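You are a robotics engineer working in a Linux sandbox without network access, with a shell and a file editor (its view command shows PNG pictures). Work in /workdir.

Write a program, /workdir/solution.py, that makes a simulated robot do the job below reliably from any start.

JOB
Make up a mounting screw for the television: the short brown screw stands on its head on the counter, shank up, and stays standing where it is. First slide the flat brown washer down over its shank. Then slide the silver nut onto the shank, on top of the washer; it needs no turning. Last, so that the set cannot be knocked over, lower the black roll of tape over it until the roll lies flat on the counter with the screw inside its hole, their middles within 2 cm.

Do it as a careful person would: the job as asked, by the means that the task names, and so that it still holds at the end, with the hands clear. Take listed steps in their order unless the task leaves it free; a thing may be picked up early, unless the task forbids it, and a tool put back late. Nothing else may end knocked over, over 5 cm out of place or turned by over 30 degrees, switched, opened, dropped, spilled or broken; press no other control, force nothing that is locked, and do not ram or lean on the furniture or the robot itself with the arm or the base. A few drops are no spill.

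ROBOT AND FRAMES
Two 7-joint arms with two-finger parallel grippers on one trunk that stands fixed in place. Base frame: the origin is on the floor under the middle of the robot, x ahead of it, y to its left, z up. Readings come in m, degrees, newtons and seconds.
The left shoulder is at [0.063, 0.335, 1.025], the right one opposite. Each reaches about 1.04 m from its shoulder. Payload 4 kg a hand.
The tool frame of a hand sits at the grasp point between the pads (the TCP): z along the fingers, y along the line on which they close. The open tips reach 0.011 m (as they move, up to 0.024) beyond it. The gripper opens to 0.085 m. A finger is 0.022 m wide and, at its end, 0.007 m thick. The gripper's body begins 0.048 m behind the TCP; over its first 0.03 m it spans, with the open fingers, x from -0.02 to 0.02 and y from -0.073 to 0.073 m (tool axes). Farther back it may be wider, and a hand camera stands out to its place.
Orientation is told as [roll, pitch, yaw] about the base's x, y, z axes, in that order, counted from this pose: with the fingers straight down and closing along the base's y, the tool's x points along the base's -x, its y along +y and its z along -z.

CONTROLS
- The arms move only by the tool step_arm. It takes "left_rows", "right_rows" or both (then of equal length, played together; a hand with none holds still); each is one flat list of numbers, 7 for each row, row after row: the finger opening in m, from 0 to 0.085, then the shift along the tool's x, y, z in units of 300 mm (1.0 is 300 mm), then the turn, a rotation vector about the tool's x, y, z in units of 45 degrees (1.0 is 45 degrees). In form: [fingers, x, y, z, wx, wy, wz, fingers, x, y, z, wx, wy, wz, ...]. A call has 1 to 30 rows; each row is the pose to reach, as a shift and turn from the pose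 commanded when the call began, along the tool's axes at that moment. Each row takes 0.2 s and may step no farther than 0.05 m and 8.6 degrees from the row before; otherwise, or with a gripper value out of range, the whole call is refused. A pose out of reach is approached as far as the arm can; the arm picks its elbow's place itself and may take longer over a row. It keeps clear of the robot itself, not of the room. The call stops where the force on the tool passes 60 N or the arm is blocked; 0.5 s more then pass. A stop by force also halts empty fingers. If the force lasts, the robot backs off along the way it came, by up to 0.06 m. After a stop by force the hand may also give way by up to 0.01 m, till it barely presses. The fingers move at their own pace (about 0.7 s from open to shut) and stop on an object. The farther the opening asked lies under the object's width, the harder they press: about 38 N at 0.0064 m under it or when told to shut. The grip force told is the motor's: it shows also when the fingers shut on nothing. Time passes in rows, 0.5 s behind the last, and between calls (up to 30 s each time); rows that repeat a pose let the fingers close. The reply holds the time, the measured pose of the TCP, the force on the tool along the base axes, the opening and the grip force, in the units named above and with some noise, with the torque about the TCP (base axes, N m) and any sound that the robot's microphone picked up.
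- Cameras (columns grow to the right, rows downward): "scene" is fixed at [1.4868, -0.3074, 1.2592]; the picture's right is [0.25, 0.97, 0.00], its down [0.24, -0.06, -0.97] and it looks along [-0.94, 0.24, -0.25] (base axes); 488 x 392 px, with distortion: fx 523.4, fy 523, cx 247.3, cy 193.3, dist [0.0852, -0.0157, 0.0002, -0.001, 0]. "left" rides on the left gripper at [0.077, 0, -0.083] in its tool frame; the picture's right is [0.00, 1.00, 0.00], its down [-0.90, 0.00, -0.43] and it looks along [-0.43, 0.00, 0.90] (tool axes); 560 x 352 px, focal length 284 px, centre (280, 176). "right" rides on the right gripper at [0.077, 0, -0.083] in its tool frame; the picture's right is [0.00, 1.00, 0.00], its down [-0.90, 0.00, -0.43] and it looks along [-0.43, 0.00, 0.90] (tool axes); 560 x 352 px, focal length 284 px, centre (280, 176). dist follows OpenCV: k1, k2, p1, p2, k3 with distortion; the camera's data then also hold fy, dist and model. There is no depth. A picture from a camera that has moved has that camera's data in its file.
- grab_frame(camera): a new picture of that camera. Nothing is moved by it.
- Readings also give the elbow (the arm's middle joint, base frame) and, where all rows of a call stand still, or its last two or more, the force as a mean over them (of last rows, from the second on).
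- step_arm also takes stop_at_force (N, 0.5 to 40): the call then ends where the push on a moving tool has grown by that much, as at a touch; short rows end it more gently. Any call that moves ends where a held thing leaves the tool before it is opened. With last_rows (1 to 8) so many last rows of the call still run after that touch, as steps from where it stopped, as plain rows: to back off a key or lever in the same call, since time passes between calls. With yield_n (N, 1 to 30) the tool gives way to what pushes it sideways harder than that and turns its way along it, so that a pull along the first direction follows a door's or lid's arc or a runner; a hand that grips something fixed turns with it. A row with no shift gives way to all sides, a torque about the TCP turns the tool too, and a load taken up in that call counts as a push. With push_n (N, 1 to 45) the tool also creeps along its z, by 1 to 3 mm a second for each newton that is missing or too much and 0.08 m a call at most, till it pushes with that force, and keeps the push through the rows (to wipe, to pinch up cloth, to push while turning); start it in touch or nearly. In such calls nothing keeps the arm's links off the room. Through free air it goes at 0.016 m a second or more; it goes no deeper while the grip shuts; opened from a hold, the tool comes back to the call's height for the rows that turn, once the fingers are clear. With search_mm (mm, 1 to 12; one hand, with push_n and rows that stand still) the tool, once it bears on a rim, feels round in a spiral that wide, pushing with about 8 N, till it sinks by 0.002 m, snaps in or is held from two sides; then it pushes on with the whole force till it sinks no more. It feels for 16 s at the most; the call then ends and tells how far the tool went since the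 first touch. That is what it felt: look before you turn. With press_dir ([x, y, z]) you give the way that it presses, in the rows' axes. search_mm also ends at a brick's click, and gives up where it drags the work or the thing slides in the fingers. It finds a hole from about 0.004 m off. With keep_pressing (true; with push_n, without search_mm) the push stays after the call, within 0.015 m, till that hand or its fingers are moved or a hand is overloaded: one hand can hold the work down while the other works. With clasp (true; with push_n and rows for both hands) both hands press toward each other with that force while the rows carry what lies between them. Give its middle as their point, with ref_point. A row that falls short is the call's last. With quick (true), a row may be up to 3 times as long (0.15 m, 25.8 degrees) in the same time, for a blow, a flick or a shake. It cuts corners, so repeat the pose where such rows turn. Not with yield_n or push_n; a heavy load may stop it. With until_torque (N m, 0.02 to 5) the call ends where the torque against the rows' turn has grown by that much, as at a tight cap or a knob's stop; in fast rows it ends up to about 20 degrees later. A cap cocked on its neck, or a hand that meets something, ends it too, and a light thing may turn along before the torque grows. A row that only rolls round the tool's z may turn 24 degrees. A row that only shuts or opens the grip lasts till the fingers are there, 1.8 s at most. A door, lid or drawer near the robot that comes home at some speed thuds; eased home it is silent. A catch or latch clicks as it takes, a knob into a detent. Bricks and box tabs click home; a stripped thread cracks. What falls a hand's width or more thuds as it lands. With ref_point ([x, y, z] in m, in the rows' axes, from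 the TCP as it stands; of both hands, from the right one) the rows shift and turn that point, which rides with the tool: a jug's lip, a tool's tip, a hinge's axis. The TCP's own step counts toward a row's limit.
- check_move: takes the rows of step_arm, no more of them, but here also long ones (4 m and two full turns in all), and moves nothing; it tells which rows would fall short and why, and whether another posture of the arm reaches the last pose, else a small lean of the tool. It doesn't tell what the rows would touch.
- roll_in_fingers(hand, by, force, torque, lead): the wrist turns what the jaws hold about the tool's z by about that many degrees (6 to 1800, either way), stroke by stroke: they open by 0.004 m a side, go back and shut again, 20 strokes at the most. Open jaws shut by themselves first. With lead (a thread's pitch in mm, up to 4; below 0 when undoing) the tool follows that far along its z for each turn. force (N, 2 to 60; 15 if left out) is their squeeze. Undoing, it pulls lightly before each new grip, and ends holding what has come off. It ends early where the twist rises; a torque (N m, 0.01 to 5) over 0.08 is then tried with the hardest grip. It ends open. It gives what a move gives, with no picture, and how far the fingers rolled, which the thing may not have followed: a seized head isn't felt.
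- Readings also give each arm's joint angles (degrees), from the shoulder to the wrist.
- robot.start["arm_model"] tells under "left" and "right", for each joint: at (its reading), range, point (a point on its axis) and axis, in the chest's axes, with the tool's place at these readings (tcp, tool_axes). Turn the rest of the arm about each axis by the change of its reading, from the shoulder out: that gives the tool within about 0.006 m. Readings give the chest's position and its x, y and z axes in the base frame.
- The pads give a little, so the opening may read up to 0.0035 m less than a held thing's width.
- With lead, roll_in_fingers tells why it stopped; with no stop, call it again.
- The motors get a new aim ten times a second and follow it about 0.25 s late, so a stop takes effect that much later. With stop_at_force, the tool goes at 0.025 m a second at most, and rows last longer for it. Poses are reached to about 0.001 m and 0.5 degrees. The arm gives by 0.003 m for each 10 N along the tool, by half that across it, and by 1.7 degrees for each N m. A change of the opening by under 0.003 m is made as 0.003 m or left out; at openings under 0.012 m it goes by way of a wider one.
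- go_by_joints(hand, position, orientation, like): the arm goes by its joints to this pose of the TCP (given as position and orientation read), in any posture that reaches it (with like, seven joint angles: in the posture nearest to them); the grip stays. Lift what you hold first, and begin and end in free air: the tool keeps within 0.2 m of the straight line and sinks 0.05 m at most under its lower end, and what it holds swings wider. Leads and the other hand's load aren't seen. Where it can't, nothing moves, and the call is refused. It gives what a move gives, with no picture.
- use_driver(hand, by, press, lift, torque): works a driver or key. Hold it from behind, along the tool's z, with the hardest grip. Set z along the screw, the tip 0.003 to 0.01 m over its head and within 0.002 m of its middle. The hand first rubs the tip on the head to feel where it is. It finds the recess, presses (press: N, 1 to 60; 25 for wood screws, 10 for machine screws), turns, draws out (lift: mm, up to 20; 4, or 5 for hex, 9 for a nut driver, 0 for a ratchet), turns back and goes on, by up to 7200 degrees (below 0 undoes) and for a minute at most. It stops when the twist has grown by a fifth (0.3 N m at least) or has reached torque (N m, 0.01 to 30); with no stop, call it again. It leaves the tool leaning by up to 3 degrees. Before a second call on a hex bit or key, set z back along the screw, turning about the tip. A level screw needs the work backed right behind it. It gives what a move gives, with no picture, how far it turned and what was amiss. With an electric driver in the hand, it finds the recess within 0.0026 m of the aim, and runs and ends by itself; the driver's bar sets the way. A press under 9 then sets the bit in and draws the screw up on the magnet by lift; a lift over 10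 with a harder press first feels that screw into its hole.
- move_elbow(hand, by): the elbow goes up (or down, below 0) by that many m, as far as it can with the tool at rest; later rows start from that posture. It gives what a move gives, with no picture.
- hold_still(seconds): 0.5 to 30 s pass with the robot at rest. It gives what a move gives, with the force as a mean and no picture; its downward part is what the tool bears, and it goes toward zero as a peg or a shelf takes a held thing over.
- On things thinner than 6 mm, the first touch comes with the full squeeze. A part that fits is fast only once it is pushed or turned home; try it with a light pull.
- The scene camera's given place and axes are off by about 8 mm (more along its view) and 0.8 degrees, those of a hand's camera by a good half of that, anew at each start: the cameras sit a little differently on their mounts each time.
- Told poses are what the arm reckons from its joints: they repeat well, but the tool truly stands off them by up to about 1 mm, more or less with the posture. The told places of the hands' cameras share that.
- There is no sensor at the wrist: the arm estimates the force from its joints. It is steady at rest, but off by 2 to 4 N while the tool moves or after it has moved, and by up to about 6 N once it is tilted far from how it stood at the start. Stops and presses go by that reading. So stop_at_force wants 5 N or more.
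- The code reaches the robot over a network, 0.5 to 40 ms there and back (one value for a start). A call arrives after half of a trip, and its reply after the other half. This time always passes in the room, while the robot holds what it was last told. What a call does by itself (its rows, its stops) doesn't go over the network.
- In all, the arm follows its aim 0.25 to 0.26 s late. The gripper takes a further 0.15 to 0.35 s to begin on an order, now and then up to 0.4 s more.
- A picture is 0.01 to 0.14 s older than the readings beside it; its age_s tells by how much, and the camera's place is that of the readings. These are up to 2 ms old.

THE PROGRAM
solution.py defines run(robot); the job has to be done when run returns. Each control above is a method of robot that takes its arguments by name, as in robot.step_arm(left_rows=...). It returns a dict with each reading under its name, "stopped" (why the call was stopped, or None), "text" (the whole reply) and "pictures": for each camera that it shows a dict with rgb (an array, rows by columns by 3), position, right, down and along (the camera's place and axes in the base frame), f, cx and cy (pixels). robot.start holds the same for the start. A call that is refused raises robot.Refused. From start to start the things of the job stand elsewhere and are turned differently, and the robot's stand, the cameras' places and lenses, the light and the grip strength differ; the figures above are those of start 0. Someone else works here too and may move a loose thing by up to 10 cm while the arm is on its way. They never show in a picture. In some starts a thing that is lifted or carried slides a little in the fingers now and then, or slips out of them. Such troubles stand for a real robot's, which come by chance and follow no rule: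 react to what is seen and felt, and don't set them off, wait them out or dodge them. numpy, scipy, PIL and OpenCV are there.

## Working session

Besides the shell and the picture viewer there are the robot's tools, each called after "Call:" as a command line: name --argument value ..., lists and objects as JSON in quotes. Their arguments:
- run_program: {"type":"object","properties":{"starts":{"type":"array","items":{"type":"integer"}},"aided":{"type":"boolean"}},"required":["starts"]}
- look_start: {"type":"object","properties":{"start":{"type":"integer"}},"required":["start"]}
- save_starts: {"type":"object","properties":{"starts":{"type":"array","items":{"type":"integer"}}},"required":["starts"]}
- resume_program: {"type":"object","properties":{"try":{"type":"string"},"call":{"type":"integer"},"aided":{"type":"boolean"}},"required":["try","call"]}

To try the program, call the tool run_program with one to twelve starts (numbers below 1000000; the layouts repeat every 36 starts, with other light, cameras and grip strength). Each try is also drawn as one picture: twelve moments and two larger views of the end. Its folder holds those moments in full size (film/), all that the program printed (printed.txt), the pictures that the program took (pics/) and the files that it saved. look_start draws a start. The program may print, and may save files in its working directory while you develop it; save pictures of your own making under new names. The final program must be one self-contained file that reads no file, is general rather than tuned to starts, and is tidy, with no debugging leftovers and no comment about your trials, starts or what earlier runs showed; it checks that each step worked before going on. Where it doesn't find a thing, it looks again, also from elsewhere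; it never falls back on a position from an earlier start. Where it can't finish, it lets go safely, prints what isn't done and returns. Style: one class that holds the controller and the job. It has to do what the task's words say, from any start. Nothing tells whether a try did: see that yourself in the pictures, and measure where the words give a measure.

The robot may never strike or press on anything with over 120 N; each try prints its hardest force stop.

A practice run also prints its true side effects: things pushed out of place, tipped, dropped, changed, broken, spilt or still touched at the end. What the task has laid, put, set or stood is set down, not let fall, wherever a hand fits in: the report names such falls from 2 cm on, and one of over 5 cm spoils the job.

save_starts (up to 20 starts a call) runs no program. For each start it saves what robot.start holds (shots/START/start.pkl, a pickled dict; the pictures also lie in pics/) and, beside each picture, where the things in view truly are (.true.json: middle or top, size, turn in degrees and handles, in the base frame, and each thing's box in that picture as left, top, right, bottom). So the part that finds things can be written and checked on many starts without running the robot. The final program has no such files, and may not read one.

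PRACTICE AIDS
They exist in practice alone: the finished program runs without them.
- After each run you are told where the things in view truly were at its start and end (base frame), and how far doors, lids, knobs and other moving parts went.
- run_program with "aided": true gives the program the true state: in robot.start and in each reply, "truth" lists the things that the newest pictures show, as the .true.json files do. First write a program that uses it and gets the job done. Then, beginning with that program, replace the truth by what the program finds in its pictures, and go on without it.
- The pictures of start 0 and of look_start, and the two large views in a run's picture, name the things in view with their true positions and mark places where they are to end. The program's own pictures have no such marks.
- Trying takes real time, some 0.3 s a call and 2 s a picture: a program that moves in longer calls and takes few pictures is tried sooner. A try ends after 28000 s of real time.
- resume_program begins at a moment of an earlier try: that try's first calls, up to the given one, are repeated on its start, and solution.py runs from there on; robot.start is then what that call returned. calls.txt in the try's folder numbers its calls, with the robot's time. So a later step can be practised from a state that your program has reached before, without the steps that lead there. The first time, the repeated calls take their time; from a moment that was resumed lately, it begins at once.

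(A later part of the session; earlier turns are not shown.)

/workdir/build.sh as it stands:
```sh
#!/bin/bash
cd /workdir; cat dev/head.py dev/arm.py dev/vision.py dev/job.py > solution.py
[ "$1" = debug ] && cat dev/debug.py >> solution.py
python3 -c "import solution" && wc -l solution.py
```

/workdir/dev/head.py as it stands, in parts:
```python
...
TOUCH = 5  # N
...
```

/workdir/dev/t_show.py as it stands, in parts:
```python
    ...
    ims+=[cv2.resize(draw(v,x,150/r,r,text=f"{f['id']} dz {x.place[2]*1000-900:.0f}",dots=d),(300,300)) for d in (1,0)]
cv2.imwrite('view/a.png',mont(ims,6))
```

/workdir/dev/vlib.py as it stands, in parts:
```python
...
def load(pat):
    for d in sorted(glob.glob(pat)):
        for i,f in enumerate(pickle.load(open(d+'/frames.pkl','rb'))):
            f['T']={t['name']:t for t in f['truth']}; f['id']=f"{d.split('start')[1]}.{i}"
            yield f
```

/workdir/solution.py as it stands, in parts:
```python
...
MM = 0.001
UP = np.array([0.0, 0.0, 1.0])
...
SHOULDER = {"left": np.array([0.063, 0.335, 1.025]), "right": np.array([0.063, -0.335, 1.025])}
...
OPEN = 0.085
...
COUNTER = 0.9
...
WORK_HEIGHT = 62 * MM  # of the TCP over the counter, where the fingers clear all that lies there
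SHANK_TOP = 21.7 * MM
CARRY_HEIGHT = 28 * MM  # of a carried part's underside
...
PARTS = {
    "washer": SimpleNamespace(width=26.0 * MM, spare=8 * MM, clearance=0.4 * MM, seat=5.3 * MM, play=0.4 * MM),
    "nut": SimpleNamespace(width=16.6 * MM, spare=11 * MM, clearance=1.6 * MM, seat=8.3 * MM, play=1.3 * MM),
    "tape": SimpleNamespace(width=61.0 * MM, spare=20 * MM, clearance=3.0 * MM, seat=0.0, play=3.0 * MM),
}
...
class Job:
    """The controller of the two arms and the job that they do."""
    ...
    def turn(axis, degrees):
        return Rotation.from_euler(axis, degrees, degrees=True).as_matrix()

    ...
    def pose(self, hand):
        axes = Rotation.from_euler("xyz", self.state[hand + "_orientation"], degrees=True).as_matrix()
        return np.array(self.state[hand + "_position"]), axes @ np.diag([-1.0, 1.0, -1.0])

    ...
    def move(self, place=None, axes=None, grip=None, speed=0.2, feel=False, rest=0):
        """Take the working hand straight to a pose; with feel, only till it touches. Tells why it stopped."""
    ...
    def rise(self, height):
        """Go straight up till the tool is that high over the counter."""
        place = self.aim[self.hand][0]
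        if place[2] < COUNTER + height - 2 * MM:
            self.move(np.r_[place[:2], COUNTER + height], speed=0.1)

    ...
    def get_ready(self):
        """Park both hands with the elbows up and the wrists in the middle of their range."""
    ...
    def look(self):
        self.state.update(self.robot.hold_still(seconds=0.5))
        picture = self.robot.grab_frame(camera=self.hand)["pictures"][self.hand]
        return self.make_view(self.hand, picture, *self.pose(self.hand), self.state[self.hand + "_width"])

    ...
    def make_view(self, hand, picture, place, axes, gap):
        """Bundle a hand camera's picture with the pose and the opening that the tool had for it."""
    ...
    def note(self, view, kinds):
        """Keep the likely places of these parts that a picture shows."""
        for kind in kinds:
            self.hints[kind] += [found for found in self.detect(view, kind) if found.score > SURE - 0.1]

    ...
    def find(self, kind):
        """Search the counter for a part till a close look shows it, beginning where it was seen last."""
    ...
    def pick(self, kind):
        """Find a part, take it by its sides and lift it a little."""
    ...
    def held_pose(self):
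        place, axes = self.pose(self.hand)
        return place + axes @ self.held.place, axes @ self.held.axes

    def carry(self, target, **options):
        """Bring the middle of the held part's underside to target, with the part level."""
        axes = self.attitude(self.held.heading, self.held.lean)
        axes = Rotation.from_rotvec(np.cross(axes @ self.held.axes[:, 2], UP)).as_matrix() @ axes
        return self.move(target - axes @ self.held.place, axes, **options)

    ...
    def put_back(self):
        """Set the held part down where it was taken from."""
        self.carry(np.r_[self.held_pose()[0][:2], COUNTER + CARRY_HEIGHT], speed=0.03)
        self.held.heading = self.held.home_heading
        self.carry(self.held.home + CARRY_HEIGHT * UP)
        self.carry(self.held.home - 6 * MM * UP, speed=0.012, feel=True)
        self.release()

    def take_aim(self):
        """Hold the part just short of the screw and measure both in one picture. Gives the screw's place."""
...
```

```bash
cd /workdir && cat runs/011_start15/log.txt | cut -c1-220
```

```text
   0.0  hints {'screw': [(1.0, [0.541, 0.268]), (0.77, [0.778, 0.307])], 'washer': [(0.97, [0.612, 0.198]), (0.63, [0.8, 0.31])], 'nut': [(0.76, [0.531, -0.133])], 'tape': []}
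   0.0  hints {'screw': [(1.0, [0.541, 0.268]), (0.77, [0.778, 0.307])], 'washer': [(0.97, [0.612, 0.198]), (0.63, [0.8, 0.31]), (1.0, [0.609, 0.196])], 'nut': [(0.76, [0.531, -0.133]), (0.84, [0.528, -0.127])], 'tape': 
  30.6  find screw
  30.6    inspect screw [0.54 0.27 0.9 ]
  34.5      PIC 0 left {'washer': ([0.607, 0.196, 0.901], 0), 'screw': ([0.535, 0.264, 0.911], 0), 'nut': ([0.529, -0.128, 0.904], 0), 'tape': ([0.643, -0.105, 0.909], 0)}
  34.5      fit screw [534.14 260.04 900.63] 1.0
  34.5      fit washer [514.02 260.44 870.28] 0.79
  34.5  pick washer
  34.5    find washer
  34.5      inspect washer [0.61 0.2  0.9 ]
  36.7        PIC 1 left {'washer': ([0.513, 0.182, 0.901], 0)}
  36.7        fit washer [597.24 188.22 878.6 ] 0.0
  36.7        hints {'washer': [(0.63, [0.8, 0.31]), (0.93, [0.511, 0.178])]}
  36.7      inspect washer [0.51 0.18 0.9 ]
  39.0        PIC 2 left 
  39.0        fit washer [511.6  178.41 900.66] 0.96
  39.0    calibrate
  41.3      PIC 3 left 
  41.3      fit screw [533.76 260.3  899.15] 1.0
  44.6      PIC 4 left 
  44.6      fit screw [530.88 262.79 900.79] 1.0
  46.7      PIC 5 left 
  46.7      fit screw [531.12 262.42 901.69] 1.0
  50.1      PIC 6 left 
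  50.1      fit screw [534.25 259.35 900.59] 0.9
  52.3      PIC 7 left 
  52.3      fit screw [534.69 260.16 902.04] 1.0
  55.8      PIC 8 left 
  55.8      fit screw [537.97 262.65 902.  ] 1.0
  57.8      PIC 9 left 
  57.8      fit screw [538.   262.36 901.48] 0.94
  61.2      PIC 10 left 
  61.2      fit screw [534.16 260.13 900.96] 1.0
  61.2      fit screw [534.46 263.78 900.  ] 1.0
  61.2      fit screw [534.51 263.56 900.  ] 1.0
  61.2      fit screw [534.5  263.84 900.  ] 1.0
  61.2      fit screw [534.55 263.55 900.  ] 0.89
  61.2      fit screw [534.6  263.78 900.  ] 1.0
  61.2      fit screw [534.49 263.69 900.  ] 1.0
  61.2      fit screw [534.54 263.68 900.  ] 0.95
  61.2      fit screw [534.52 263.77 900.  ] 1.0
  61.2      fit screw [534.48 263.78 900.  ] 1.0
  61.2      fit screw [534.51 263.54 900.  ] 1.0
  61.2      fit screw [534.51 263.84 900.  ] 1.0
  61.2      fit screw [534.57 263.56 900.  ] 0.89
  61.2      fit screw [534.62 263.77 900.  ] 1.0
  61.2      fit screw [534.5  263.69 900.  ] 1.0
  61.2      fit screw [534.55 263.71 900.  ] 0.95
  61.2      fit screw [534.55 263.77 900.  ] 1.0
  61.2      fit screw [534.51 263.8  900.  ] 1.0
  61.2      fit screw [534.51 263.51 900.  ] 1.0
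  61.2      fit screw [534.5  263.85 900.  ] 1.0
  61.2      fit screw [534.58 263.57 900.  ] 0.89
  61.2      fit screw [534.62 263.78 900.  ] 1.0
  61.2      fit screw [534.5  263.69 900.  ] 1.0
  61.2      fit screw [534.55 263.72 900.  ] 0.95
  61.2      fit screw [534.55 263.77 900.  ] 1.0
  61.2    mount [-0.4  -3.73  2.2 ] [-0.17  0.04  0.12] [534.54 263.72 900.  ]
  61.2    inspect washer [0.51 0.18 0.9 ]
  64.5      PIC 11 left 
  64.5      fit washer [512.09 182.07 899.12] 0.96
  64.5    grasp left [-15.98   0.  ] flats 38.0
  67.2    PIC 12 left 
  67.2    fit washer [512.38 182.2  899.31] 0.97
  68.7    move [-0.18 -0.3  -0.03]   [-1.2, -1.0, 1.2] 
  70.4    move [ 0.02 -0.6   4.27]   [-1.3, -0.2, 2.1] stopped in row 5 (left hand): the force on the tool changed by as much as was asked; the c
  74.3    PIC 13 left {'washer': ([0.513, 0.182, 0.902], 0)}
  74.3    fit washer [512.22 181.47 900.  ] 0.99
  74.3    held [-0.26  0.06 24.6 ] tilt [0. 0.] w 0.0265 21.8
  75.4  thread
  75.4    take_aim
  77.5      PIC 14 left {'washer': ([0.506, 0.268, 0.93], 0)}
  77.5      fit washer [504.86 267.72 927.9 ] 1.0
  77.5      held [-0.28  0.08 24.6 ] tilt [-0.37 -0.19] w 0.0265 21.7
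  77.5      fit screw [534.25 263.43 899.35] 1.0
  77.5      fit washer [534.63 267.86 900.26] 0.36
  79.8    move [0.25 0.01 0.2 ] part-screw [ 0.34 -0.11 23.4 ] [0.0, -1.4, 0.8] 
  81.7    move [ 0.58 -0.03 -0.6 ] part-screw [ 0.49 -0.1  22.6 ] [0.6, -2.2, -0.1] 
  83.5    move [0.08 0.13 0.2 ] part-screw [-0.21  0.1  23.4 ] [0.7, -1.3, 0.8] 
  86.5    move [ 0.08 -0.27  3.8 ] part-screw [-0.21 -0.3   6.1 ] [0.4, 0.2, 0.5] stopped in row 11 (left hand): the force on the tool changed by as much as was asked; the 
  86.5    release
  89.3  is_seated washer
  91.8    PIC 15 left {'washer': ([0.535, 0.264, 0.908], 0)}
  91.8    fit stack [533.29 263.39 900.  ] 1.0
  91.8  seated True
  91.8  pick nut
  91.8    find nut
  91.8      inspect nut [ 0.53 -0.13  0.9 ]
  95.3        PIC 16 left 
  95.3        fit nut [ 527.73 -127.36  899.07] 0.79
  95.3    grasp left [-41.29   0.  ] flats -11.3
  97.5    PIC 17 left 
  97.5    fit nut [ 528.09 -127.75  899.59] 0.84
  99.1    move [0.71 0.05 0.34]   [-1.1, -1.1, 1.3] 
 100.8    move [ 0.91 -0.45  4.54]   [-1.8, -0.6, 2.6] stopped in row 6 (left hand): the force on the tool changed by as much as was asked; the c
 104.4    PIC 18 left {'nut': ([0.529, -0.128, 0.904], 1)}
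 104.4    fit nut [ 528.12 -127.83  900.  ] 0.91
 104.4    held [-0.82  0.15 26.2 ] tilt [0. 0.] w 0.0164 23.3
 105.6  thread
 105.6    take_aim
 109.1      PIC 19 left {'nut': ([0.509, 0.267, 0.931], 0)}
 109.1      fit nut [507.5  266.68 927.1 ] 0.59
 109.1      held [-0.88  0.14 26.2 ] tilt [0.46 0.37] w 0.0164 23.0
 109.1      fit stack [533.82 263.16 900.32] 1.0
 111.4    move [-0.71  0.19 -0.5 ] part-screw [-0.63  0.11 22.69] [1.4, -0.5, 0.5] 
 114.0    move [-0.61 -0.01  3.7 ] part-screw [-0.57 -0.08  9.  ] [1.3, -0.3, 1.5] stopped in row 9 (left hand): the force on the tool changed by as much as was asked; the c
 114.0    release
 116.8  is_seated nut
 119.1    PIC 20 left {'nut': ([0.534, 0.263, 0.913], 0)}
 119.1    fit nut [532.79 263.41 908.3 ] 0.81
 119.1  seated True
 119.1  pick tape
 119.1    find tape
 119.1      inspect tape [ 0.64 -0.11  0.9 ]
 122.7        PIC 21 left 
 122.7        fit tape [ 642.35 -105.15  900.01] 0.92
 122.7    grasp left [-37.22  12.  ] flats 180.1
 124.9    PIC 22 left 
 124.9    fit tape [ 642.26 -105.26  900.44] 0.96
 126.7    move [ 1.46 -0.15  0.81]   [1.0, -0.5, 0.1] 
 128.4    move [0.56 0.05 3.91]   [0.2, -0.9, 3.2] 
 132.1    PIC 23 left {'tape': ([0.643, -0.105, 0.91], 0)}
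 132.1    fit tape [ 642.31 -105.25  900.  ] 0.9
 132.1    held [-7.94  0.18 22.22] tilt [0. 0.] w 0.0619 27.3
 133.2  thread
 133.2    take_aim
 137.0      PIC 24 left {'tape': ([0.486, 0.269, 0.936], 0)}
 137.0      fit tape [485.59 268.95 926.31] 0.95
 137.0      held [-8.02  0.05 22.21] tilt [ 0.42 -0.34] w 0.0619 27.2
 137.0      fit stack [534.31 263.23 900.22] 0.96
 139.7    move [-0.54  0.29 -0.41] part-screw [-0.52  0.31 22.78] [1.8, -1.2, 1.3] 
 143.0    move [0.16 0.09 2.79] part-screw [ 0.15  0.23 -0.21] [-1.0, -2.2, 5.0] 
 143.0    release
 146.6  is_seated tape
 149.1    PIC 25 left {'tape': ([0.535, 0.264, 0.909], 0)}
 149.1    fit tape [534.6  263.64 900.  ] 0.98
 149.1  seated True
 149.1  park
```

View /workdir/runs/011_start15/film.png

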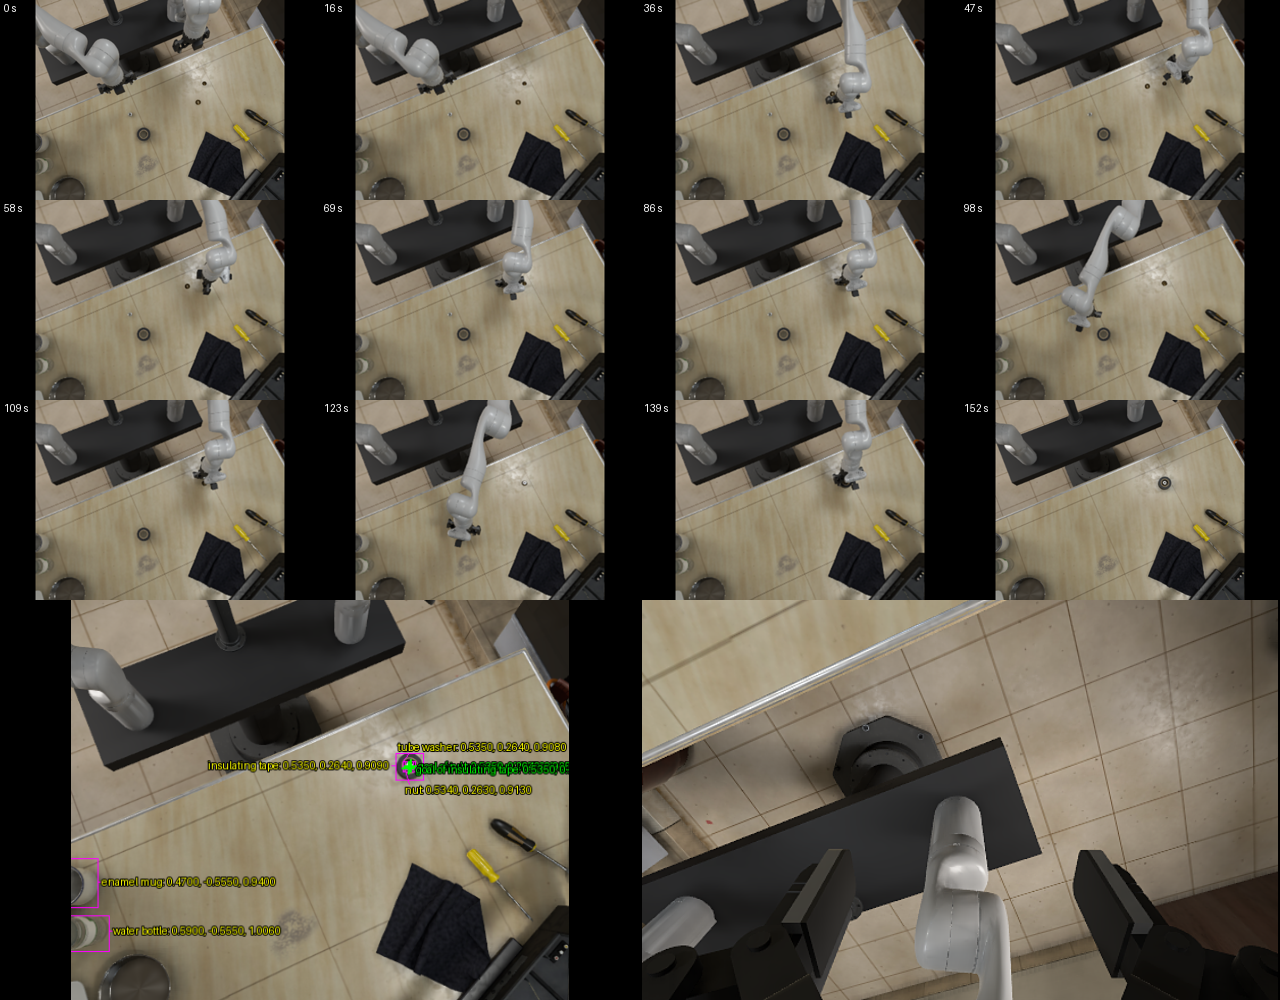

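```bash
cd /workdir && cat > lg.sh <<'EOF'
#!/bin/bash
# compact log
awk '/ calibrate$/{c=1} / mount /{c=0} !(c && (/fit /||/PIC [0-9]+ (left|right) $/))' $1/log.txt | sed -e 's/stopped in row \([0-9]*\) ([a-z ]*): the force on the tool changed.*/TOUCH r\1/' -e 's/  */ /g' | cut -c1-${2:-170}
EOF
chmod +x lg.sh; ./lg.sh runs/011_start16 | head -130
```

```text
 0.0 hints {'screw': [(0.98, [0.445, -0.222])], 'washer': [(1.0, [0.532, -0.097])], 'nut': [(0.71, [0.383, -0.224]), (0.51, [0.747, 0.113])], 'tape': [(0.99, [0.842, -0.1
 0.0 hints {'screw': [(0.98, [0.445, -0.222]), (1.0, [0.458, -0.214])], 'washer': [(1.0, [0.532, -0.097])], 'nut': [(0.71, [0.383, -0.224]), (0.51, [0.747, 0.113]), (0.89
 27.9 find screw
 27.9 inspect screw [ 0.46 -0.21 0.9 ]
 32.3 PIC 0 right {'washer': ([0.532, -0.092, 0.901], 0), 'screw': ([0.448, -0.218, 0.911], 0), 'nut': ([0.386, -0.222, 0.904], 0), 'tape': ([0.844, -0.104, 0.909], 0)}
 32.3 fit screw [ 438.43 -222.46 879.56] 0.71
 32.3 fit washer [ 422.98 -228.3 857.38] 0.69
 32.3 pick washer
 32.3 find washer
 32.3 inspect washer [ 0.53 -0.1 0.9 ]
 34.8 PIC 1 right 
 34.8 fit washer [528.78 -95.98 889.88] 0.95
 34.8 calibrate
 59.6 mount [ 4.6 -2.66 -9.29] [-0.19 0.16 -0.19] [ 447.97 -217.93 900. ]
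 59.6 inspect washer [ 0.53 -0.1 0.9 ]
 63.1 PIC 10 right 
 63.1 fit washer [531.81 -92.07 899.63] 0.95
 63.1 grasp right [26.34 0. ] flats 44.3
 65.9 PIC 11 right 
 65.9 fit washer [531.5 -92.08 899.74] 0.84
 67.5 move [ 0.1 -0.12 -0.33] [0.6, -1.2, -0.3] 
 69.2 move [ 1.1 -0.22 4.17] [0.6, -2.0, 0.7] TOUCH r5
 71.6 move [0.3, -0.7, 1.1] stopped in row 2 (right hand): the held thing left the tool; the commanded pose is now the
 72.6 PIC 12 right {'washer': ([0.534, -0.094, 0.901], 0)}
 72.6 fit washer [531.5 -92.08 900. ] 0.0
 74.4 *** washer: the fingers did not take it
 75.3 pick washer
 75.3 find washer
 75.3 look_over [ 0.53 -0.1 0.9 ]
 77.7 PIC 13 right 
 77.7 hints {'nut': [(0.71, [0.383, -0.224]), (0.51, [0.747, 0.113]), (0.89, [0.392, -0.219])], 'washer': [(1.0, [0.534, -0.094])], 'tape': [(0.99, [0.842, -0.109])]}
 77.7 inspect washer [ 0.53 -0.09 0.9 ]
 80.8 PIC 14 right 
 80.8 fit washer [533.52 -94.51 899.29] 0.87
 80.8 grasp right [22.25 0. ] flats 40.3
 83.5 PIC 15 right 
 83.5 fit washer [533.59 -94.48 899.67] 0.88
 85.2 move [ 0.11 0.28 -0.23] [-0.7, -1.5, 0.3] 
 86.9 move [0.51 0.48 4.07] [-1.2, -2.0, 1.6] TOUCH r5
 89.9 move [0.3, -0.8, 0.0] stopped in row 5 (right hand): the held thing left the tool; the commanded pose is now the
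 90.9 PIC 16 right 
 90.9 fit washer [533.59 -94.48 900. ] 0.0
 92.7 *** washer: the fingers did not take it
 93.7 pick washer
 93.7 find washer
 93.7 look_over [ 0.53 -0.09 0.9 ]
 96.0 PIC 17 right 
 96.0 hints {'nut': [(0.71, [0.383, -0.224]), (0.51, [0.747, 0.113]), (0.89, [0.392, -0.219])], 'washer': [(0.97, [0.534, -0.094])], 'tape': [(0.99, [0.842, -0.109])]}
 96.0 inspect washer [ 0.53 -0.09 0.9 ]
 99.2 PIC 18 right 
 99.2 fit washer [533.63 -94.51 899.63] 0.88
 99.2 grasp right [22.71 0. ] flats 40.7
 101.9 PIC 19 right 
 101.9 fit washer [533.53 -94.42 899.57] 0.82
 103.5 move [ 0.17 0.32 -0.73] [-0.4, -0.9, 1.4] 
 105.3 move [0.47 0.22 3.87] [0.2, -1.1, 2.2] TOUCH r5
 109.0 PIC 20 right {'washer': ([0.534, -0.094, 0.902], 0)}
 109.0 fit washer [533.61 -94.24 900. ] 0.84
 109.0 held [-0.32 0.02 24.3 ] tilt [0. 0.] w 0.0264 35.7
 110.4 thread
 110.4 take_aim
 112.9 PIC 21 right {'washer': ([0.42, -0.226, 0.929], 0)}
 112.9 fit washer [ 419.79 -226.48 927.2 ] 1.0
 112.9 held [-0.41 0.07 24.3 ] tilt [-0.56 0.46] w 0.0264 36.0
 112.9 fit screw [ 447.93 -217.96 899.64] 0.77
 112.9 fit washer [ 447.49 -214.06 899.97] 0.31
 115.3 move [ 0.02 -0.72 -0.2 ] part-screw [ 0.02 -0.73 23. ] [0.7, -1.4, 0.1] 
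 117.2 move [-0.17 -0.01 -0.2 ] part-screw [-0.22 0.26 23. ] [-0.3, -1.3, 0.8] 
 119.1 move [ 0.64 0.19 -0.2 ] part-screw [ 0.72 0.37 23. ] [-0.8, -2.3, 1.1] 
 121.0 move [0.02 0.14 0.2 ] part-screw [-0.18 0.17 23.4 ] [-0.6, -1.4, -0.3] 
 122.2 move [ 0.22 0.34 19.5 ] part-screw [ 0.02 0.37 21.8 ] [-1.2, -1.1, 0.8] TOUCH r4
 123.1 take_aim
 124.9 PIC 22 right {'washer': ([0.421, -0.226, 0.929], 1)}
 124.9 fit washer [ 420.5 -226.19 927.55] 1.0
 124.9 held [-0.45 0.06 24.35] tilt [0.01 0.08] w 0.0264 35.9
 124.9 fit screw [ 447.97 -217.89 899.5 ] 0.8
 124.9 fit washer [ 448.09 -214.19 900.07] 0.3
 127.3 move [-0.26 0.44 0.15] part-screw [-0.27 0.4 23.35] [0.1, -1.0, 0.4] 
 129.2 move [ 0.13 -0.6 -0.65] part-screw [ 0.19 -0.81 22.55] [0.3, -0.1, -0.3] 
 131.0 move [0. 0.07 0.05] part-screw [-0.01 0.19 23.25] [-0.2, 0.1, -0.4] 
 132.3 move [ 0.5 0.47 19.55] part-screw [ 0.53 0.6 21.85] [-1.1, -1.1, 0.2] TOUCH r4
 133.3 take_aim
 135.1 PIC 23 right {'washer': ([0.421, -0.227, 0.929], 1)}
 135.1 fit washer [ 420.09 -226.56 927.28] 1.0
 135.1 held [-0.58 0.09 24.43] tilt [0.66 0.43] w 0.0264 36.6
 135.1 fit screw [ 448.02 -217.67 899.55] 0.77
 135.1 fit washer [ 447.71 -213.81 900.12] 0.35
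 137.4 move [-0.16 -0.16 -0.23] part-screw [-0.05 -0.34 22.97] [-0.4, -1.5, 0.2] 
 138.7 move [ 0.34 -0.06 19.57] part-screw [ 0.45 -0.24 21.87] [-0.1, -1.0, 1.2] TOUCH r4
 139.7 take_aim
 141.4 PIC 24 right {'washer': ([0.421, -0.226, 0.929], 1)}
 141.4 fit washer [ 420.47 -226.19 927.49] 1.0
 141.4 held [-0.52 0.07 24.51] tilt [-0.15 -0.24] w 0.0257 33.8
 141.4 fit screw [ 448.1 -217.62 899.45] 0.78
 141.4 fit washer [ 448.31 -213.81 900.19] 0.31
 143.8 move [0.2 0.27 0.19] part-screw [ 0.51 0.65 23.38] [0.5, -0.4, 0.6] 
 145.7 move [ 0.12 -0.38 0.19] part-screw [ 0.31 -0.15 23.38] [0.0, -0.7, -0.1] 
 147.6 move [ 0.16 0.35 -0.21] part-screw [ 0.27 0.74 22.99] [0.0, -0.1, 0.5] 
 149.4 move [ 0.29 0.34 -0.21] part-screw [ 0.41 0.55 22.98] [0.0, -0.1, 0.8] 
 151.3 move [ 0.47 -0.14 0.39] part-screw [ 0.47 -0.06 23.59] [-1.3, -1.9, 0.6] 
 152.6 move [ 0.97 -0.04 19.49] part-screw [ 1.01 0.05 21.78] [-0.5, -2.5, 0.7] TOUCH r4
 153.5 take_aim
 155.3 PIC 25 right {'washer': ([0.421, -0.226, 0.93], 1)}
 155.3 fit washer [ 420.67 -226.17 927.94] 1.0
 155.3 held [-0.56 0.06 24.56] tilt [-0.15 -0.59] w 0.0257 33.8
 155.3 fit screw [ 448.36 -217.76 899.59] 0.82
 155.3 fit washer [ 448.36 -214.1 899.99] 0.33
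 157.7 move [ 0.06 0.02 -0.16] part-screw [-0.26 -0.02 23.04] [-1.1, 0.7, 0.0] 
 159.0 move [ 0.56 0.32 19.24] part-screw [ 0.24 0.28 21.54] [0.3, 1.0, -0.1] TOUCH r4
 159.8 *** washer: it slipped out of the fingers
 160.6 is_seated washer
 163.0 PIC 26 right {'washer': ([0.446, -0.218, 0.921], 61)}
 163.0 fit stack [ 446.17 -216.65 900. ] 0.46
 166.0 PIC 27 right 
 166.0 fit stack [ 445.88 -215.04 900. ] 0.21
 169.8 PIC 28 right 
 169.8 fit stack [ 450.62 -219.78 900. ] 0.37
 169.8 seated False
 169.8 pick washer
 169.8 find washer
 169.8 look_over [ 0.45 -0.22 0.9 ]
 172.7 PIC 29 right 
 172.7 hints {'nut': [(0.71, [0.383, -0.224]), (0.51, [0.747, 0.113]), (0.89, [0.392, -0.219]), (0.74, [0.385, -0.222])], 'washer': [], 'tape': [(0.99, [0.842, -0.109])]}
 172.7 look_over [ 0.47 -0.22 0.9 ]
 175.2 PIC 30 right 
 175.2 hints {'nut': [(0.71, [0.383, -0.224]), (0.51, [0.747, 0.113]), (0.89, [0.392, -0.219]), (0.74, [0.385, -0.222]), (0.76, [0.386, -0.222])], 'washer': [], 'tape': [
 175.2 look_over [ 0.42 -0.36 0.9 ]
 178.2 PIC 31 right 
 178.2 hints {'nut': [(0.71, [0.383, -0.224]), (0.51, [0.747, 0.113]), (0.89, [0.392, -0.219]), (0.74, [0.385, -0.222]), (0.76, [0.386, -0.222])], 'washer': [], 'tape': [
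 178.2 look_over [ 0.4 -0.08 0.9 ]
```

```bash
cd /workdir && cat dev/vlib.py && cat > fr.py <<'EOF'
import sys,pickle,numpy as np,cv2
run=sys.argv[1]; F=pickle.load(open(run+'/frames.pkl','rb'))
ids=[int(x) for x in sys.argv[2].split(',')]
box=[int(x) for x in sys.argv[3].split(',')] if len(sys.argv)>3 else [180,130,380,300]
z=float(sys.argv[4]) if len(sys.argv)>4 else 2.4
T=[]
for i in ids:
    im=F[i]['rgb'][box[1]:box[3],box[0]:box[2]]
    im=cv2.resize(im,None,fx=z,fy=z,interpolation=cv2.INTER_CUBIC)
    im=np.ascontiguousarray((255*(im/255.)**0.75).astype(np.uint8))
    cv2.putText(im,f"{i} w={F[i]['width']}",(4,16),0,.55,(255,255,0),1); T.append(im)
n=max(1,min(len(T),1450//T[0].shape[1]))
while len(T)%n: T.append(np.zeros_like(T[0]))
cv2.imwrite('view/a.png',np.vstack([np.hstack(T[i:i+n]) for i in range(0,len(T),n)])[...,::-1])
EOF
python3 fr.py runs/011_start16 11,12,16,20,25,26,27,28,29; grep -n "" runs/011_start16/calls.txt | sed -n '38,56p' | cut -c1-250
```

```text
import pickle,json,sys,time,glob
sys.path.insert(0,'/workdir'); from mont import mont
src=''.join(open('/workdir/dev/'+f+'.py').read() for f in ('head','arm','vision'))
exec(src)
class V(Job):
    def __init__(self):
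        self.mount={"left":np.zeros(6),"right":np.zeros(6)}; self.calibrated=set()
    def view(self,f):
        w=self.make_view(f['hand'],f,f['p'],f['R'],f['width']); w.rgb=f['rgb']; return w
np.set_printoptions(suppress=True,precision=2,linewidth=200)
NAMES={'screw':'tube screw','washer':'tube washer','nut':'nut','tape':'insulating tape'}
def ori2R(o): return Rotation.from_euler('xyz',o,degrees=True).as_matrix()@np.diag([-1.,1,-1])
def draw(v,fit,s=5,r=40,gap=None,text='',dots=True):
    view=fit.view
    u,w=v.project(view,fit.place+[0,0,.005])
    im=cv2.cvtColor(view.rgb,cv2.COLOR_RGB2BGR)
    M=np.array([[s,0,-(u-r)*s],[0,s,-(w-r)*s]],float)
    c=cv2.warpAffine(im,M,(int(2*r*s),int(2*r*s)),flags=cv2.INTER_CUBIC)
    t=v.trace(view,fit.kind,fit.place,fit.axes); px=t[1] if t else []
    if dots:
      for p in px: cv2.circle(c,tuple(int(round(x)) for x in M@[*p,1]),1,(0,255,0),-1)
    cv2.putText(c,f'{fit.kind} {fit.score:.2f} {text}',(3,14),0,.45,(0,255,255))
    return c
def load(pat):
    for d in sorted(glob.glob(pat)):
        for i,f in enumerate(pickle.load(open(d+'/frames.pkl','rb'))):
            f['T']={t['name']:t for t in f['truth']}; f['id']=f"{d.split('start')[1]}.{i}"
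            yield f
38:38 62.1 s step_arm
39:39 63.1 s hold_still
40:40 63.2 s grab_frame
41:41 64.8 s step_arm
42:42 65.9 s hold_still
43:43 65.9 s grab_frame
44:44 67.5 s step_arm
45:45 69.2 s step_arm
46:46 70.0 s step_arm
47:47 71.6 s step_arm
48:48 72.6 s hold_still
49:49 72.7 s grab_frame
50:50 74.4 s step_arm
51:51 75.3 s step_arm
52:52 76.7 s step_arm
53:53 77.7 s hold_still
54:54 77.8 s grab_frame
55:55 79.8 s step_arm
56:56 80.8 s hold_still
```

View /workdir/view/a.png

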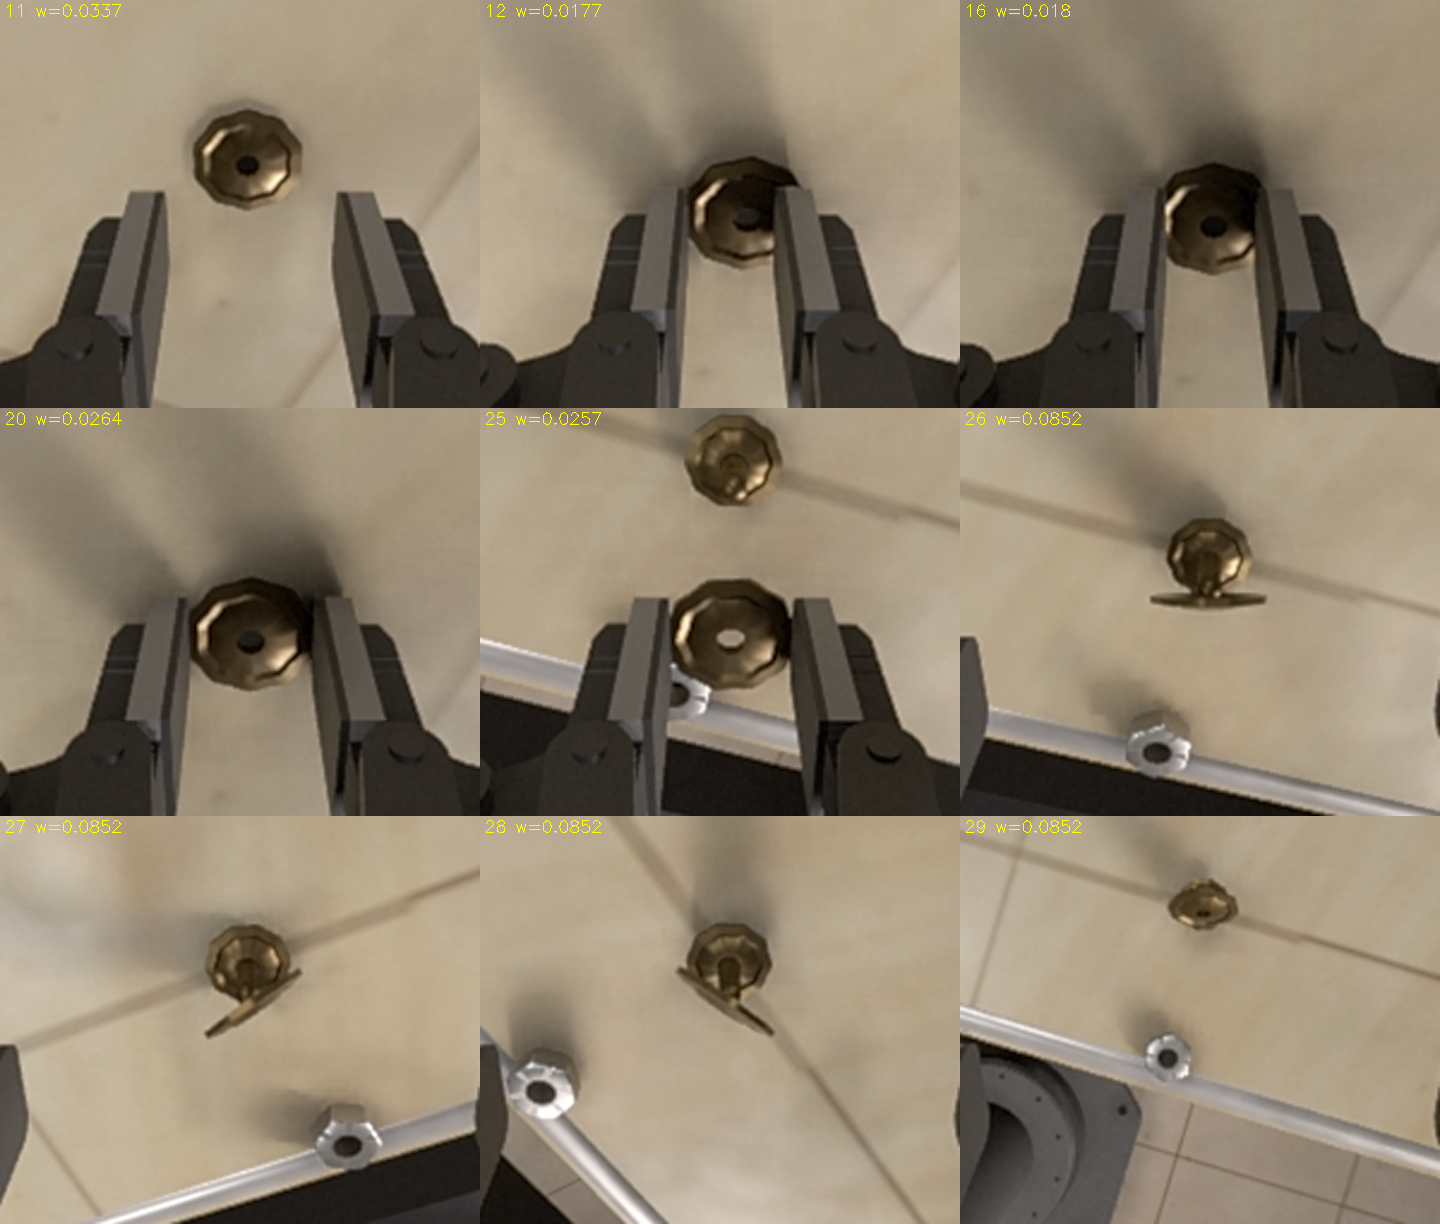

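```bash
cd /workdir && ./lg.sh runs/011_start34 150 | grep -v -e "fit washer.* 0\.[0-4]" -e hints | sed -n '10,220p'
```

```text
 36.7 fit washer [655.91 59.6 907.39] 0.95
 36.7 calibrate
 60.5 mount [-1.08 -0.75 8.06] [-0.05 0.51 -0.21] [553.17 162.19 900. ]
 60.5 inspect washer [0.66 0.06 0.9 ]
 64.1 PIC 10 left {'nut': ([0.679, -0.079, 0.904], 0)}
 64.1 fit washer [654.83 59.38 899.38] 0.97
 64.1 grasp left [-7.17 0. ] flats 10.8
 66.6 PIC 11 left 
 66.6 fit washer [654.96 59.23 899.95] 1.0
 68.1 move [-0.26 0.17 -0.43] [-1.3, -1.0, -1.1] 
 69.9 move [-0.36 -0.13 3.97] [-1.2, -0.7, 0.5] TOUCH r5
 73.5 PIC 12 left {'washer': ([0.655, 0.059, 0.902], 1)}
 73.5 fit washer [655.04 58.9 900. ] 1.0
 73.5 held [ 0.37 0.03 24.1 ] tilt [0. 0.] w 0.0259 19.6
 74.6 thread
 74.6 take_aim
 75.6 *** washer: it slipped out of the fingers
 76.3 pick washer
 76.3 find washer
 76.3 look_over [0.61 0.1 0.9 ]
 78.8 PIC 13 left {'washer': ([0.669, 0.056, 0.901], 180)}
 78.8 inspect washer [0.67 0.06 0.9 ]
 82.1 PIC 14 left 
 82.1 fit washer [669.66 56.5 901.67] 0.98
 82.1 grasp left [-10.67 0. ] flats 43.3
 85.0 PIC 15 left 
 85.0 fit washer [669.6 56.48 901.35] 0.89
 86.5 move [-0.2 -0.38 -0.43] [0.1, -1.2, 0.6] 
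 88.4 move [-0. 0.62 3.87] [-0.8, -1.4, 1.4] TOUCH r5
 92.0 PIC 16 left {'washer': ([0.67, 0.056, 0.902], 180)}
 92.0 fit washer [668.63 56.58 900. ] 0.61
 92.0 held [-0.85 0.18 24.2 ] tilt [0. 0.] w 0.0265 19.4
 93.1 thread
 93.1 take_aim
 96.5 PIC 17 left {'washer': ([0.528, 0.171, 0.929], 180)}
 96.5 fit washer [526.49 171.56 927.7 ] 0.79
 96.5 held [-1.17 0.08 24.2 ] tilt [ 1.46 -0.96] w 0.0265 19.3
 96.5 fit screw [553.16 162.34 899.83] 1.0
 99.5 move [-0.65 0.12 0.18] part-screw [-0.63 0.03 23.38] [-0.3, -1.5, 1.0] 
 101.3 move [-0. -0.07 -0.32] part-screw [ 0.27 -0.17 22.88] [0.6, -1.5, 1.8] 
 103.1 move [-0.1 0.06 0.38] part-screw [ 0.07 0.03 23.58] [0.6, -2.9, 1.1] 
 104.6 move [ 0.5 -0.24 18.68] part-screw [ 0.67 -0.27 20.98] [0.8, -2.2, 0.5] TOUCH r5
 105.5 take_aim
 107.2 PIC 18 left {'washer': ([0.527, 0.172, 0.93], 165)}
 107.2 fit washer [526.78 171.82 928.04] 0.51
 107.2 held [-0.27 0.35 23.87] tilt [3.24 2.47] w 0.0265 19.6
 107.2 fit screw [553.04 162.36 899.82] 1.0
 109.4 move [-0.21 0.19 -0.22] part-screw [-0.18 0.21 22.98] [0.1, -1.0, 0.9] 
 111.2 move [-0.28 0.18 -0.42] part-screw [-0.18 0.11 22.78] [-0.5, -1.5, 0.4] 
 112.5 move [ 0.22 0.18 19.68] part-screw [ 0.32 0.11 21.98] [0.5, -2.6, -0.3] TOUCH r4
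 113.5 take_aim
 115.2 PIC 19 left {'washer': ([0.526, 0.172, 0.93], 175)}
 115.2 fit washer [524.77 172.68 928.34] 0.81
 115.2 held [-1.55 0.05 23.93] tilt [ 4.85 -4.59] w 0.0265 18.9
 115.2 fit screw [553.25 162.41 899.86] 1.0
 117.4 move [ 0.11 -0.5 0.27] part-screw [ 0.11 -0.71 23.47] [0.4, -1.5, 0.8] 
 119.2 move [ 0.05 0.41 -0.43] part-screw [ 0.01 0.39 22.77] [0.0, -1.4, 0.4] 
 121.2 move [-0.16 0.16 -0.33] part-screw [-0.19 -0.11 22.87] [0.7, -0.6, 1.7] 
 122.7 move [ 0.34 -0.34 19.07] part-screw [ 0.31 -0.61 21.37] [-0.2, -1.5, 2.3] TOUCH r5
 123.6 take_aim
 125.3 PIC 20 left {'washer': ([0.526, 0.172, 0.93], 174)}
 125.3 fit washer [525.21 172.14 927.73] 0.85
 125.3 held [-1.67 0.06 23.75] tilt [ 7.48 -2.64] w 0.0265 19.0
 125.3 fit screw [553.33 162.11 899.94] 0.99
 127.5 move [-0.18 -0.2 -0.41] part-screw [-0.05 0.03 22.77] [-0.3, -0.5, 1.1] 
 129.3 move [-0.08 0.01 -0.61] part-screw [ 0.15 0.33 22.57] [0.1, -0.7, 1.6] 
 130.8 move [ 1.22 -0.49 18.79] part-screw [ 1.56 -0.21 21.1 ] [0.4, -0.7, 2.1] TOUCH r5
 131.7 take_aim
 133.5 PIC 21 left {'washer': ([0.527, 0.171, 0.93], 177)}
 133.5 fit washer [525.91 171.77 928. ] 0.95
 133.5 held [-1.55 0.08 23.47] tilt [ 4.89 -1.38] w 0.0265 19.7
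 133.5 fit screw [553.26 162.09 899.83] 1.0
 135.9 move [-0.04 -0.02 -0.38] part-screw [-0.4 -0.11 22.84] [0.0, -2.6, 2.0] 
 138.8 move [ 0.06 -0.32 3.42] part-screw [-0.31 -0.45 5.74] [1.0, -1.1, 3.1] TOUCH r11
 138.8 release
 141.4 is_seated washer
 144.1 PIC 22 left {'washer': ([0.554, 0.161, 0.908], 180), 'screw': ([0.553, 0.161, 0.911], 0)}
 144.1 fit stack [553.03 162.11 900. ] 0.82
 144.1 seated True
 144.1 pick nut
 144.1 find nut
 144.1 inspect nut [ 0.67 -0.01 0.9 ]
 146.8 PIC 23 left 
 146.8 fit nut [691.95 6.32 899.98] 0.02
 146.8 park
 150.7 inspect nut [ 0.68 -0.08 0.9 ]
 155.3 PIC 24 right 
 155.3 fit nut [683.33 -79.87 906.63] 0.91
 155.3 calibrate
 178.4 mount [-2.56 -3. 7.66] [ 0.05 0.14 -0.23] [553.65 161.4 900. ]
 178.4 inspect nut [ 0.68 -0.08 0.9 ]
 183.2 PIC 33 right 
 183.2 fit nut [680.69 -78.28 899.72] 0.93
 183.2 grasp right [-6.2 6. ] flats 23.8
 186.8 PIC 34 right 
 186.8 fit nut [680.92 -78.84 899.76] 0.96
 188.3 move [-0.09 0.22 -0.38] [0.9, -1.1, 0.7] 
 190.2 move [0.41 0.02 4.02] [1.8, -1.4, 1.8] TOUCH r5
 193.8 PIC 35 right 
 193.8 fit nut [680.64 -78.78 900. ] 0.9
 193.8 held [-5.22 0.09 26.6 ] tilt [0. 0.] w 0.0164 14.6
 194.9 thread
 194.9 take_aim
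 197.8 PIC 36 right {'nut': ([0.534, 0.143, 0.932], 0)}
 197.8 fit nut [535.04 143.35 928. ] 0.55
 197.8 held [-6. 0.23 26.51] tilt [3.25 3.77] w 0.0164 14.3
 197.8 fit stack [553.65 161.56 899.18] 1.0
 200.1 move [0.53 0.17 0.33] part-screw [ 0.53 0.12 23.53] [0.5, -0.6, 0.3] 
 202.7 move [-0.57 -0.63 4.13] part-screw [-0.57 -0.68 9.43] [0.7, 0.4, 0.9] TOUCH r9
 202.7 release
 205.5 is_seated nut
 207.7 PIC 37 right {'nut': ([0.553, 0.161, 0.913], 0)}
 207.7 fit nut [553.48 161.19 908.3 ] 0.69
 207.7 seated True
 207.7 pick tape
 207.7 find tape
 207.7 look_over [0.47 0.2 0.9 ]
 207.7 park
 214.8 PIC 38 left 
 214.8 look_over [ 0.47 -0.22 0.9 ]
 214.8 park
 220.6 PIC 39 right 
 220.6 look_over [ 0.68 -0.22 0.9 ]
 223.5 PIC 40 right 
 223.5 look_over [ 0.85 -0.2 0.9 ]
 225.9 PIC 41 right 
 225.9 inspect tape [ 0.93 -0.12 0.9 ]
 229.0 PIC 42 right 
 229.0 fit tape [ 928.27 -119.96 898.52] 0.85
 229.0 grasp right [13.96 40. ] flats 180.8
 231.4 PIC 43 right 
 231.4 fit tape [ 928.32 -120.09 898.42] 0.99
 233.9 move [-0.08 -0.29 0.5 ] [1.3, -1.0, 1.3] 
 235.6 move [0.12 0.61 4. ] [0.3, -1.2, 4.6] 
 236.4 move [-0.18 -0.59 -3.67] [0.7, -1.3, 0.4] 
 239.5 PIC 44 right {'tape': ([0.927, -0.121, 0.91], 0)}
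 239.5 fit tape [ 928.8 -119.94 900. ] 0.45
 241.5 *** tape: the fingers did not take it
 243.1 pick tape
 243.1 find tape
 243.1 look_over [ 0.93 -0.12 0.9 ]
 246.4 PIC 45 right {'tape': ([0.927, -0.121, 0.909], 0)}
 246.4 inspect tape [ 0.93 -0.12 0.9 ]
 249.5 PIC 46 right 
 249.5 fit tape [ 928.67 -120.36 898.39] 0.88
 249.5 grasp right [13.93 40. ] flats 175.6
 252.0 PIC 47 right 
 252.0 fit tape [ 928.55 -120.45 898.2 ] 0.99
 253.8 move [-0.32 -0.43 -0.6 ] [2.2, -0.8, 0.3] 
 255.2 move [ 0.18 -0.33 3.9 ] [1.2, -1.0, 3.0] 
 259.1 PIC 48 right {'tape': ([0.927, -0.121, 0.91], 0)}
 259.1 fit tape [ 928.31 -120.61 900. ] 0.58
 259.1 held [-10.62 0.04 21.07] tilt [0. 0.] w 0.0599 19.6
 260.2 thread
 260.2 take_aim
 262.7 *** tape: it slipped out of the fingers
 264.2 pick tape
 264.2 find tape
 264.2 look_over [0.62 0.07 0.9 ]
 264.2 park
 272.6 PIC 49 left {'tape': ([0.717, 0.003, 0.909], 0)}
 272.6 inspect tape [0.72 0. 0.9 ]
 275.3 PIC 50 left 
 275.3 fit tape [716.45 3.63 900.02] 0.96
 275.3 grasp left [-26.89 12. ] flats 179.1
 278.2 PIC 51 left 
 278.2 fit tape [716.53 3.81 900.37] 0.97
 280.0 move [ 1.13 1.28 -0.69] [-0.3, -2.7, 1.1] 
 281.7 move [0.63 0.78 3.71] [-0.8, -1.8, 3.7] TOUCH r5
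 285.3 PIC 52 left {'tape': ([0.717, 0.004, 0.91], 0)}
 285.3 fit tape [716.4 4.7 900. ] 0.68
 285.3 held [-8.69 -0. 21.97] tilt [0. 0.] w 0.0605 19.2
 286.6 *** tape: it slipped out of the fingers
 287.4 pick tape
 287.4 find tape
 287.4 look_over [0.72 0.01 0.9 ]
 290.2 PIC 53 left {'tape': ([0.717, 0.003, 0.909], 0)}
 290.2 inspect tape [0.72 0. 0.9 ]
 293.2 PIC 54 left 
 293.2 fit tape [716.63 3.69 900.17] 0.94
 293.2 grasp left [-26.88 12. ] flats 178.3
 295.5 PIC 55 left 
 295.5 fit tape [716.44 3.74 900.55] 0.97
 297.2 move [ 0.42 0.54 -0.49] [-0.5, -2.0, 1.4] 
 298.7 move [ 0.32 -0.66 3.51] [-1.4, -1.3, 3.5] 
 302.7 PIC 56 left {'tape': ([0.717, 0.003, 0.91], 0)}
 302.7 fit tape [716.35 3.59 900. ] 0.91
 302.7 held [-6.97 0.07 21.22] tilt [0. 0.] w 0.0599 19.6
 303.8 thread
 303.8 take_aim
 307.6 PIC 57 left {'tape': ([0.509, 0.177, 0.937], 0)}
 307.6 fit tape [509.2 177.09 927.8 ] 0.95
 307.6 held [-7.11 0.04 21.19] tilt [0.52 0. ] w 0.0599 19.2
 307.6 fit stack [553.85 161.78 902.01] 1.0
 311.0 move [ 0.25 -0.19 0.08] part-screw [ 0.22 -0.17 23.28] [-0.1, -3.1, -0.6] 
 314.4 move [-0.25 -0.09 3.18] part-screw [-0.28 -0.07 0.18] [-0.4, -2.3, 1.6] TOUCH r14
 314.4 release
 317.4 is_seated tape
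 319.4 PIC 58 left {'tape': ([0.554, 0.161, 0.909], 0)}
 319.4 fit tape [553.51 161.76 900. ] 0.98
 319.4 seated True
 319.4 park
```

```bash
cd /workdir && cat > dev/exp1.py <<'EOF'

def _work(self):
    for hand in SHOULDER:
        view = self.make_view(hand, self.robot.start["pictures"][hand], *self.pose(hand), OPEN)
        self.note(view, ["screw", *PARTS])
    self.get_ready()
    self.find("screw")
    PARTS['washer'].clearance=-0.5*MM
    k=0
    while k<8:
        try:
            if not self.held: self.pick('washer')
            screw=self.take_aim()
            off=self.turn('z',k*135)@[0.9*MM,0,0]; k+=1
            self.carry(screw+off+CARRY_HEIGHT*UP,speed=.05)
            self.carry(screw+off+(SHANK_TOP+1*MM)*UP,speed=.01)
            h=self.hand; t0=self.state['t']
            before=(self.held_pose()[0]-screw)*1000
            self.state.update(self.robot.step_arm(**{h+'_rows':[self.grip[h],0,0,0,0,0,0]*3},push_n=5,search_mm=2))
            print('SEARCH',before,(self.held_pose()[0]-screw)*1000,round(self.state['t']-t0,1),self.state['stopped'],'|',self.state['text'][:400].split('\n')[0])
            if k==1: print(self.state['text'])
            self.aim[h]=self.pose(h)
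            self.look()
            self.move(np.r_[self.aim[h][0][:2],COUNTER+CARRY_HEIGHT+.025],speed=.015)
        except RuntimeError as e:
            print('ERR',e); k+=1
            if self.held: self.put_back()
            self.rise(WORK_HEIGHT)
Job.work=_work
EOF
./build.sh debug; cat dev/exp1.py >> solution.py
```

```text
763 solution.py
```

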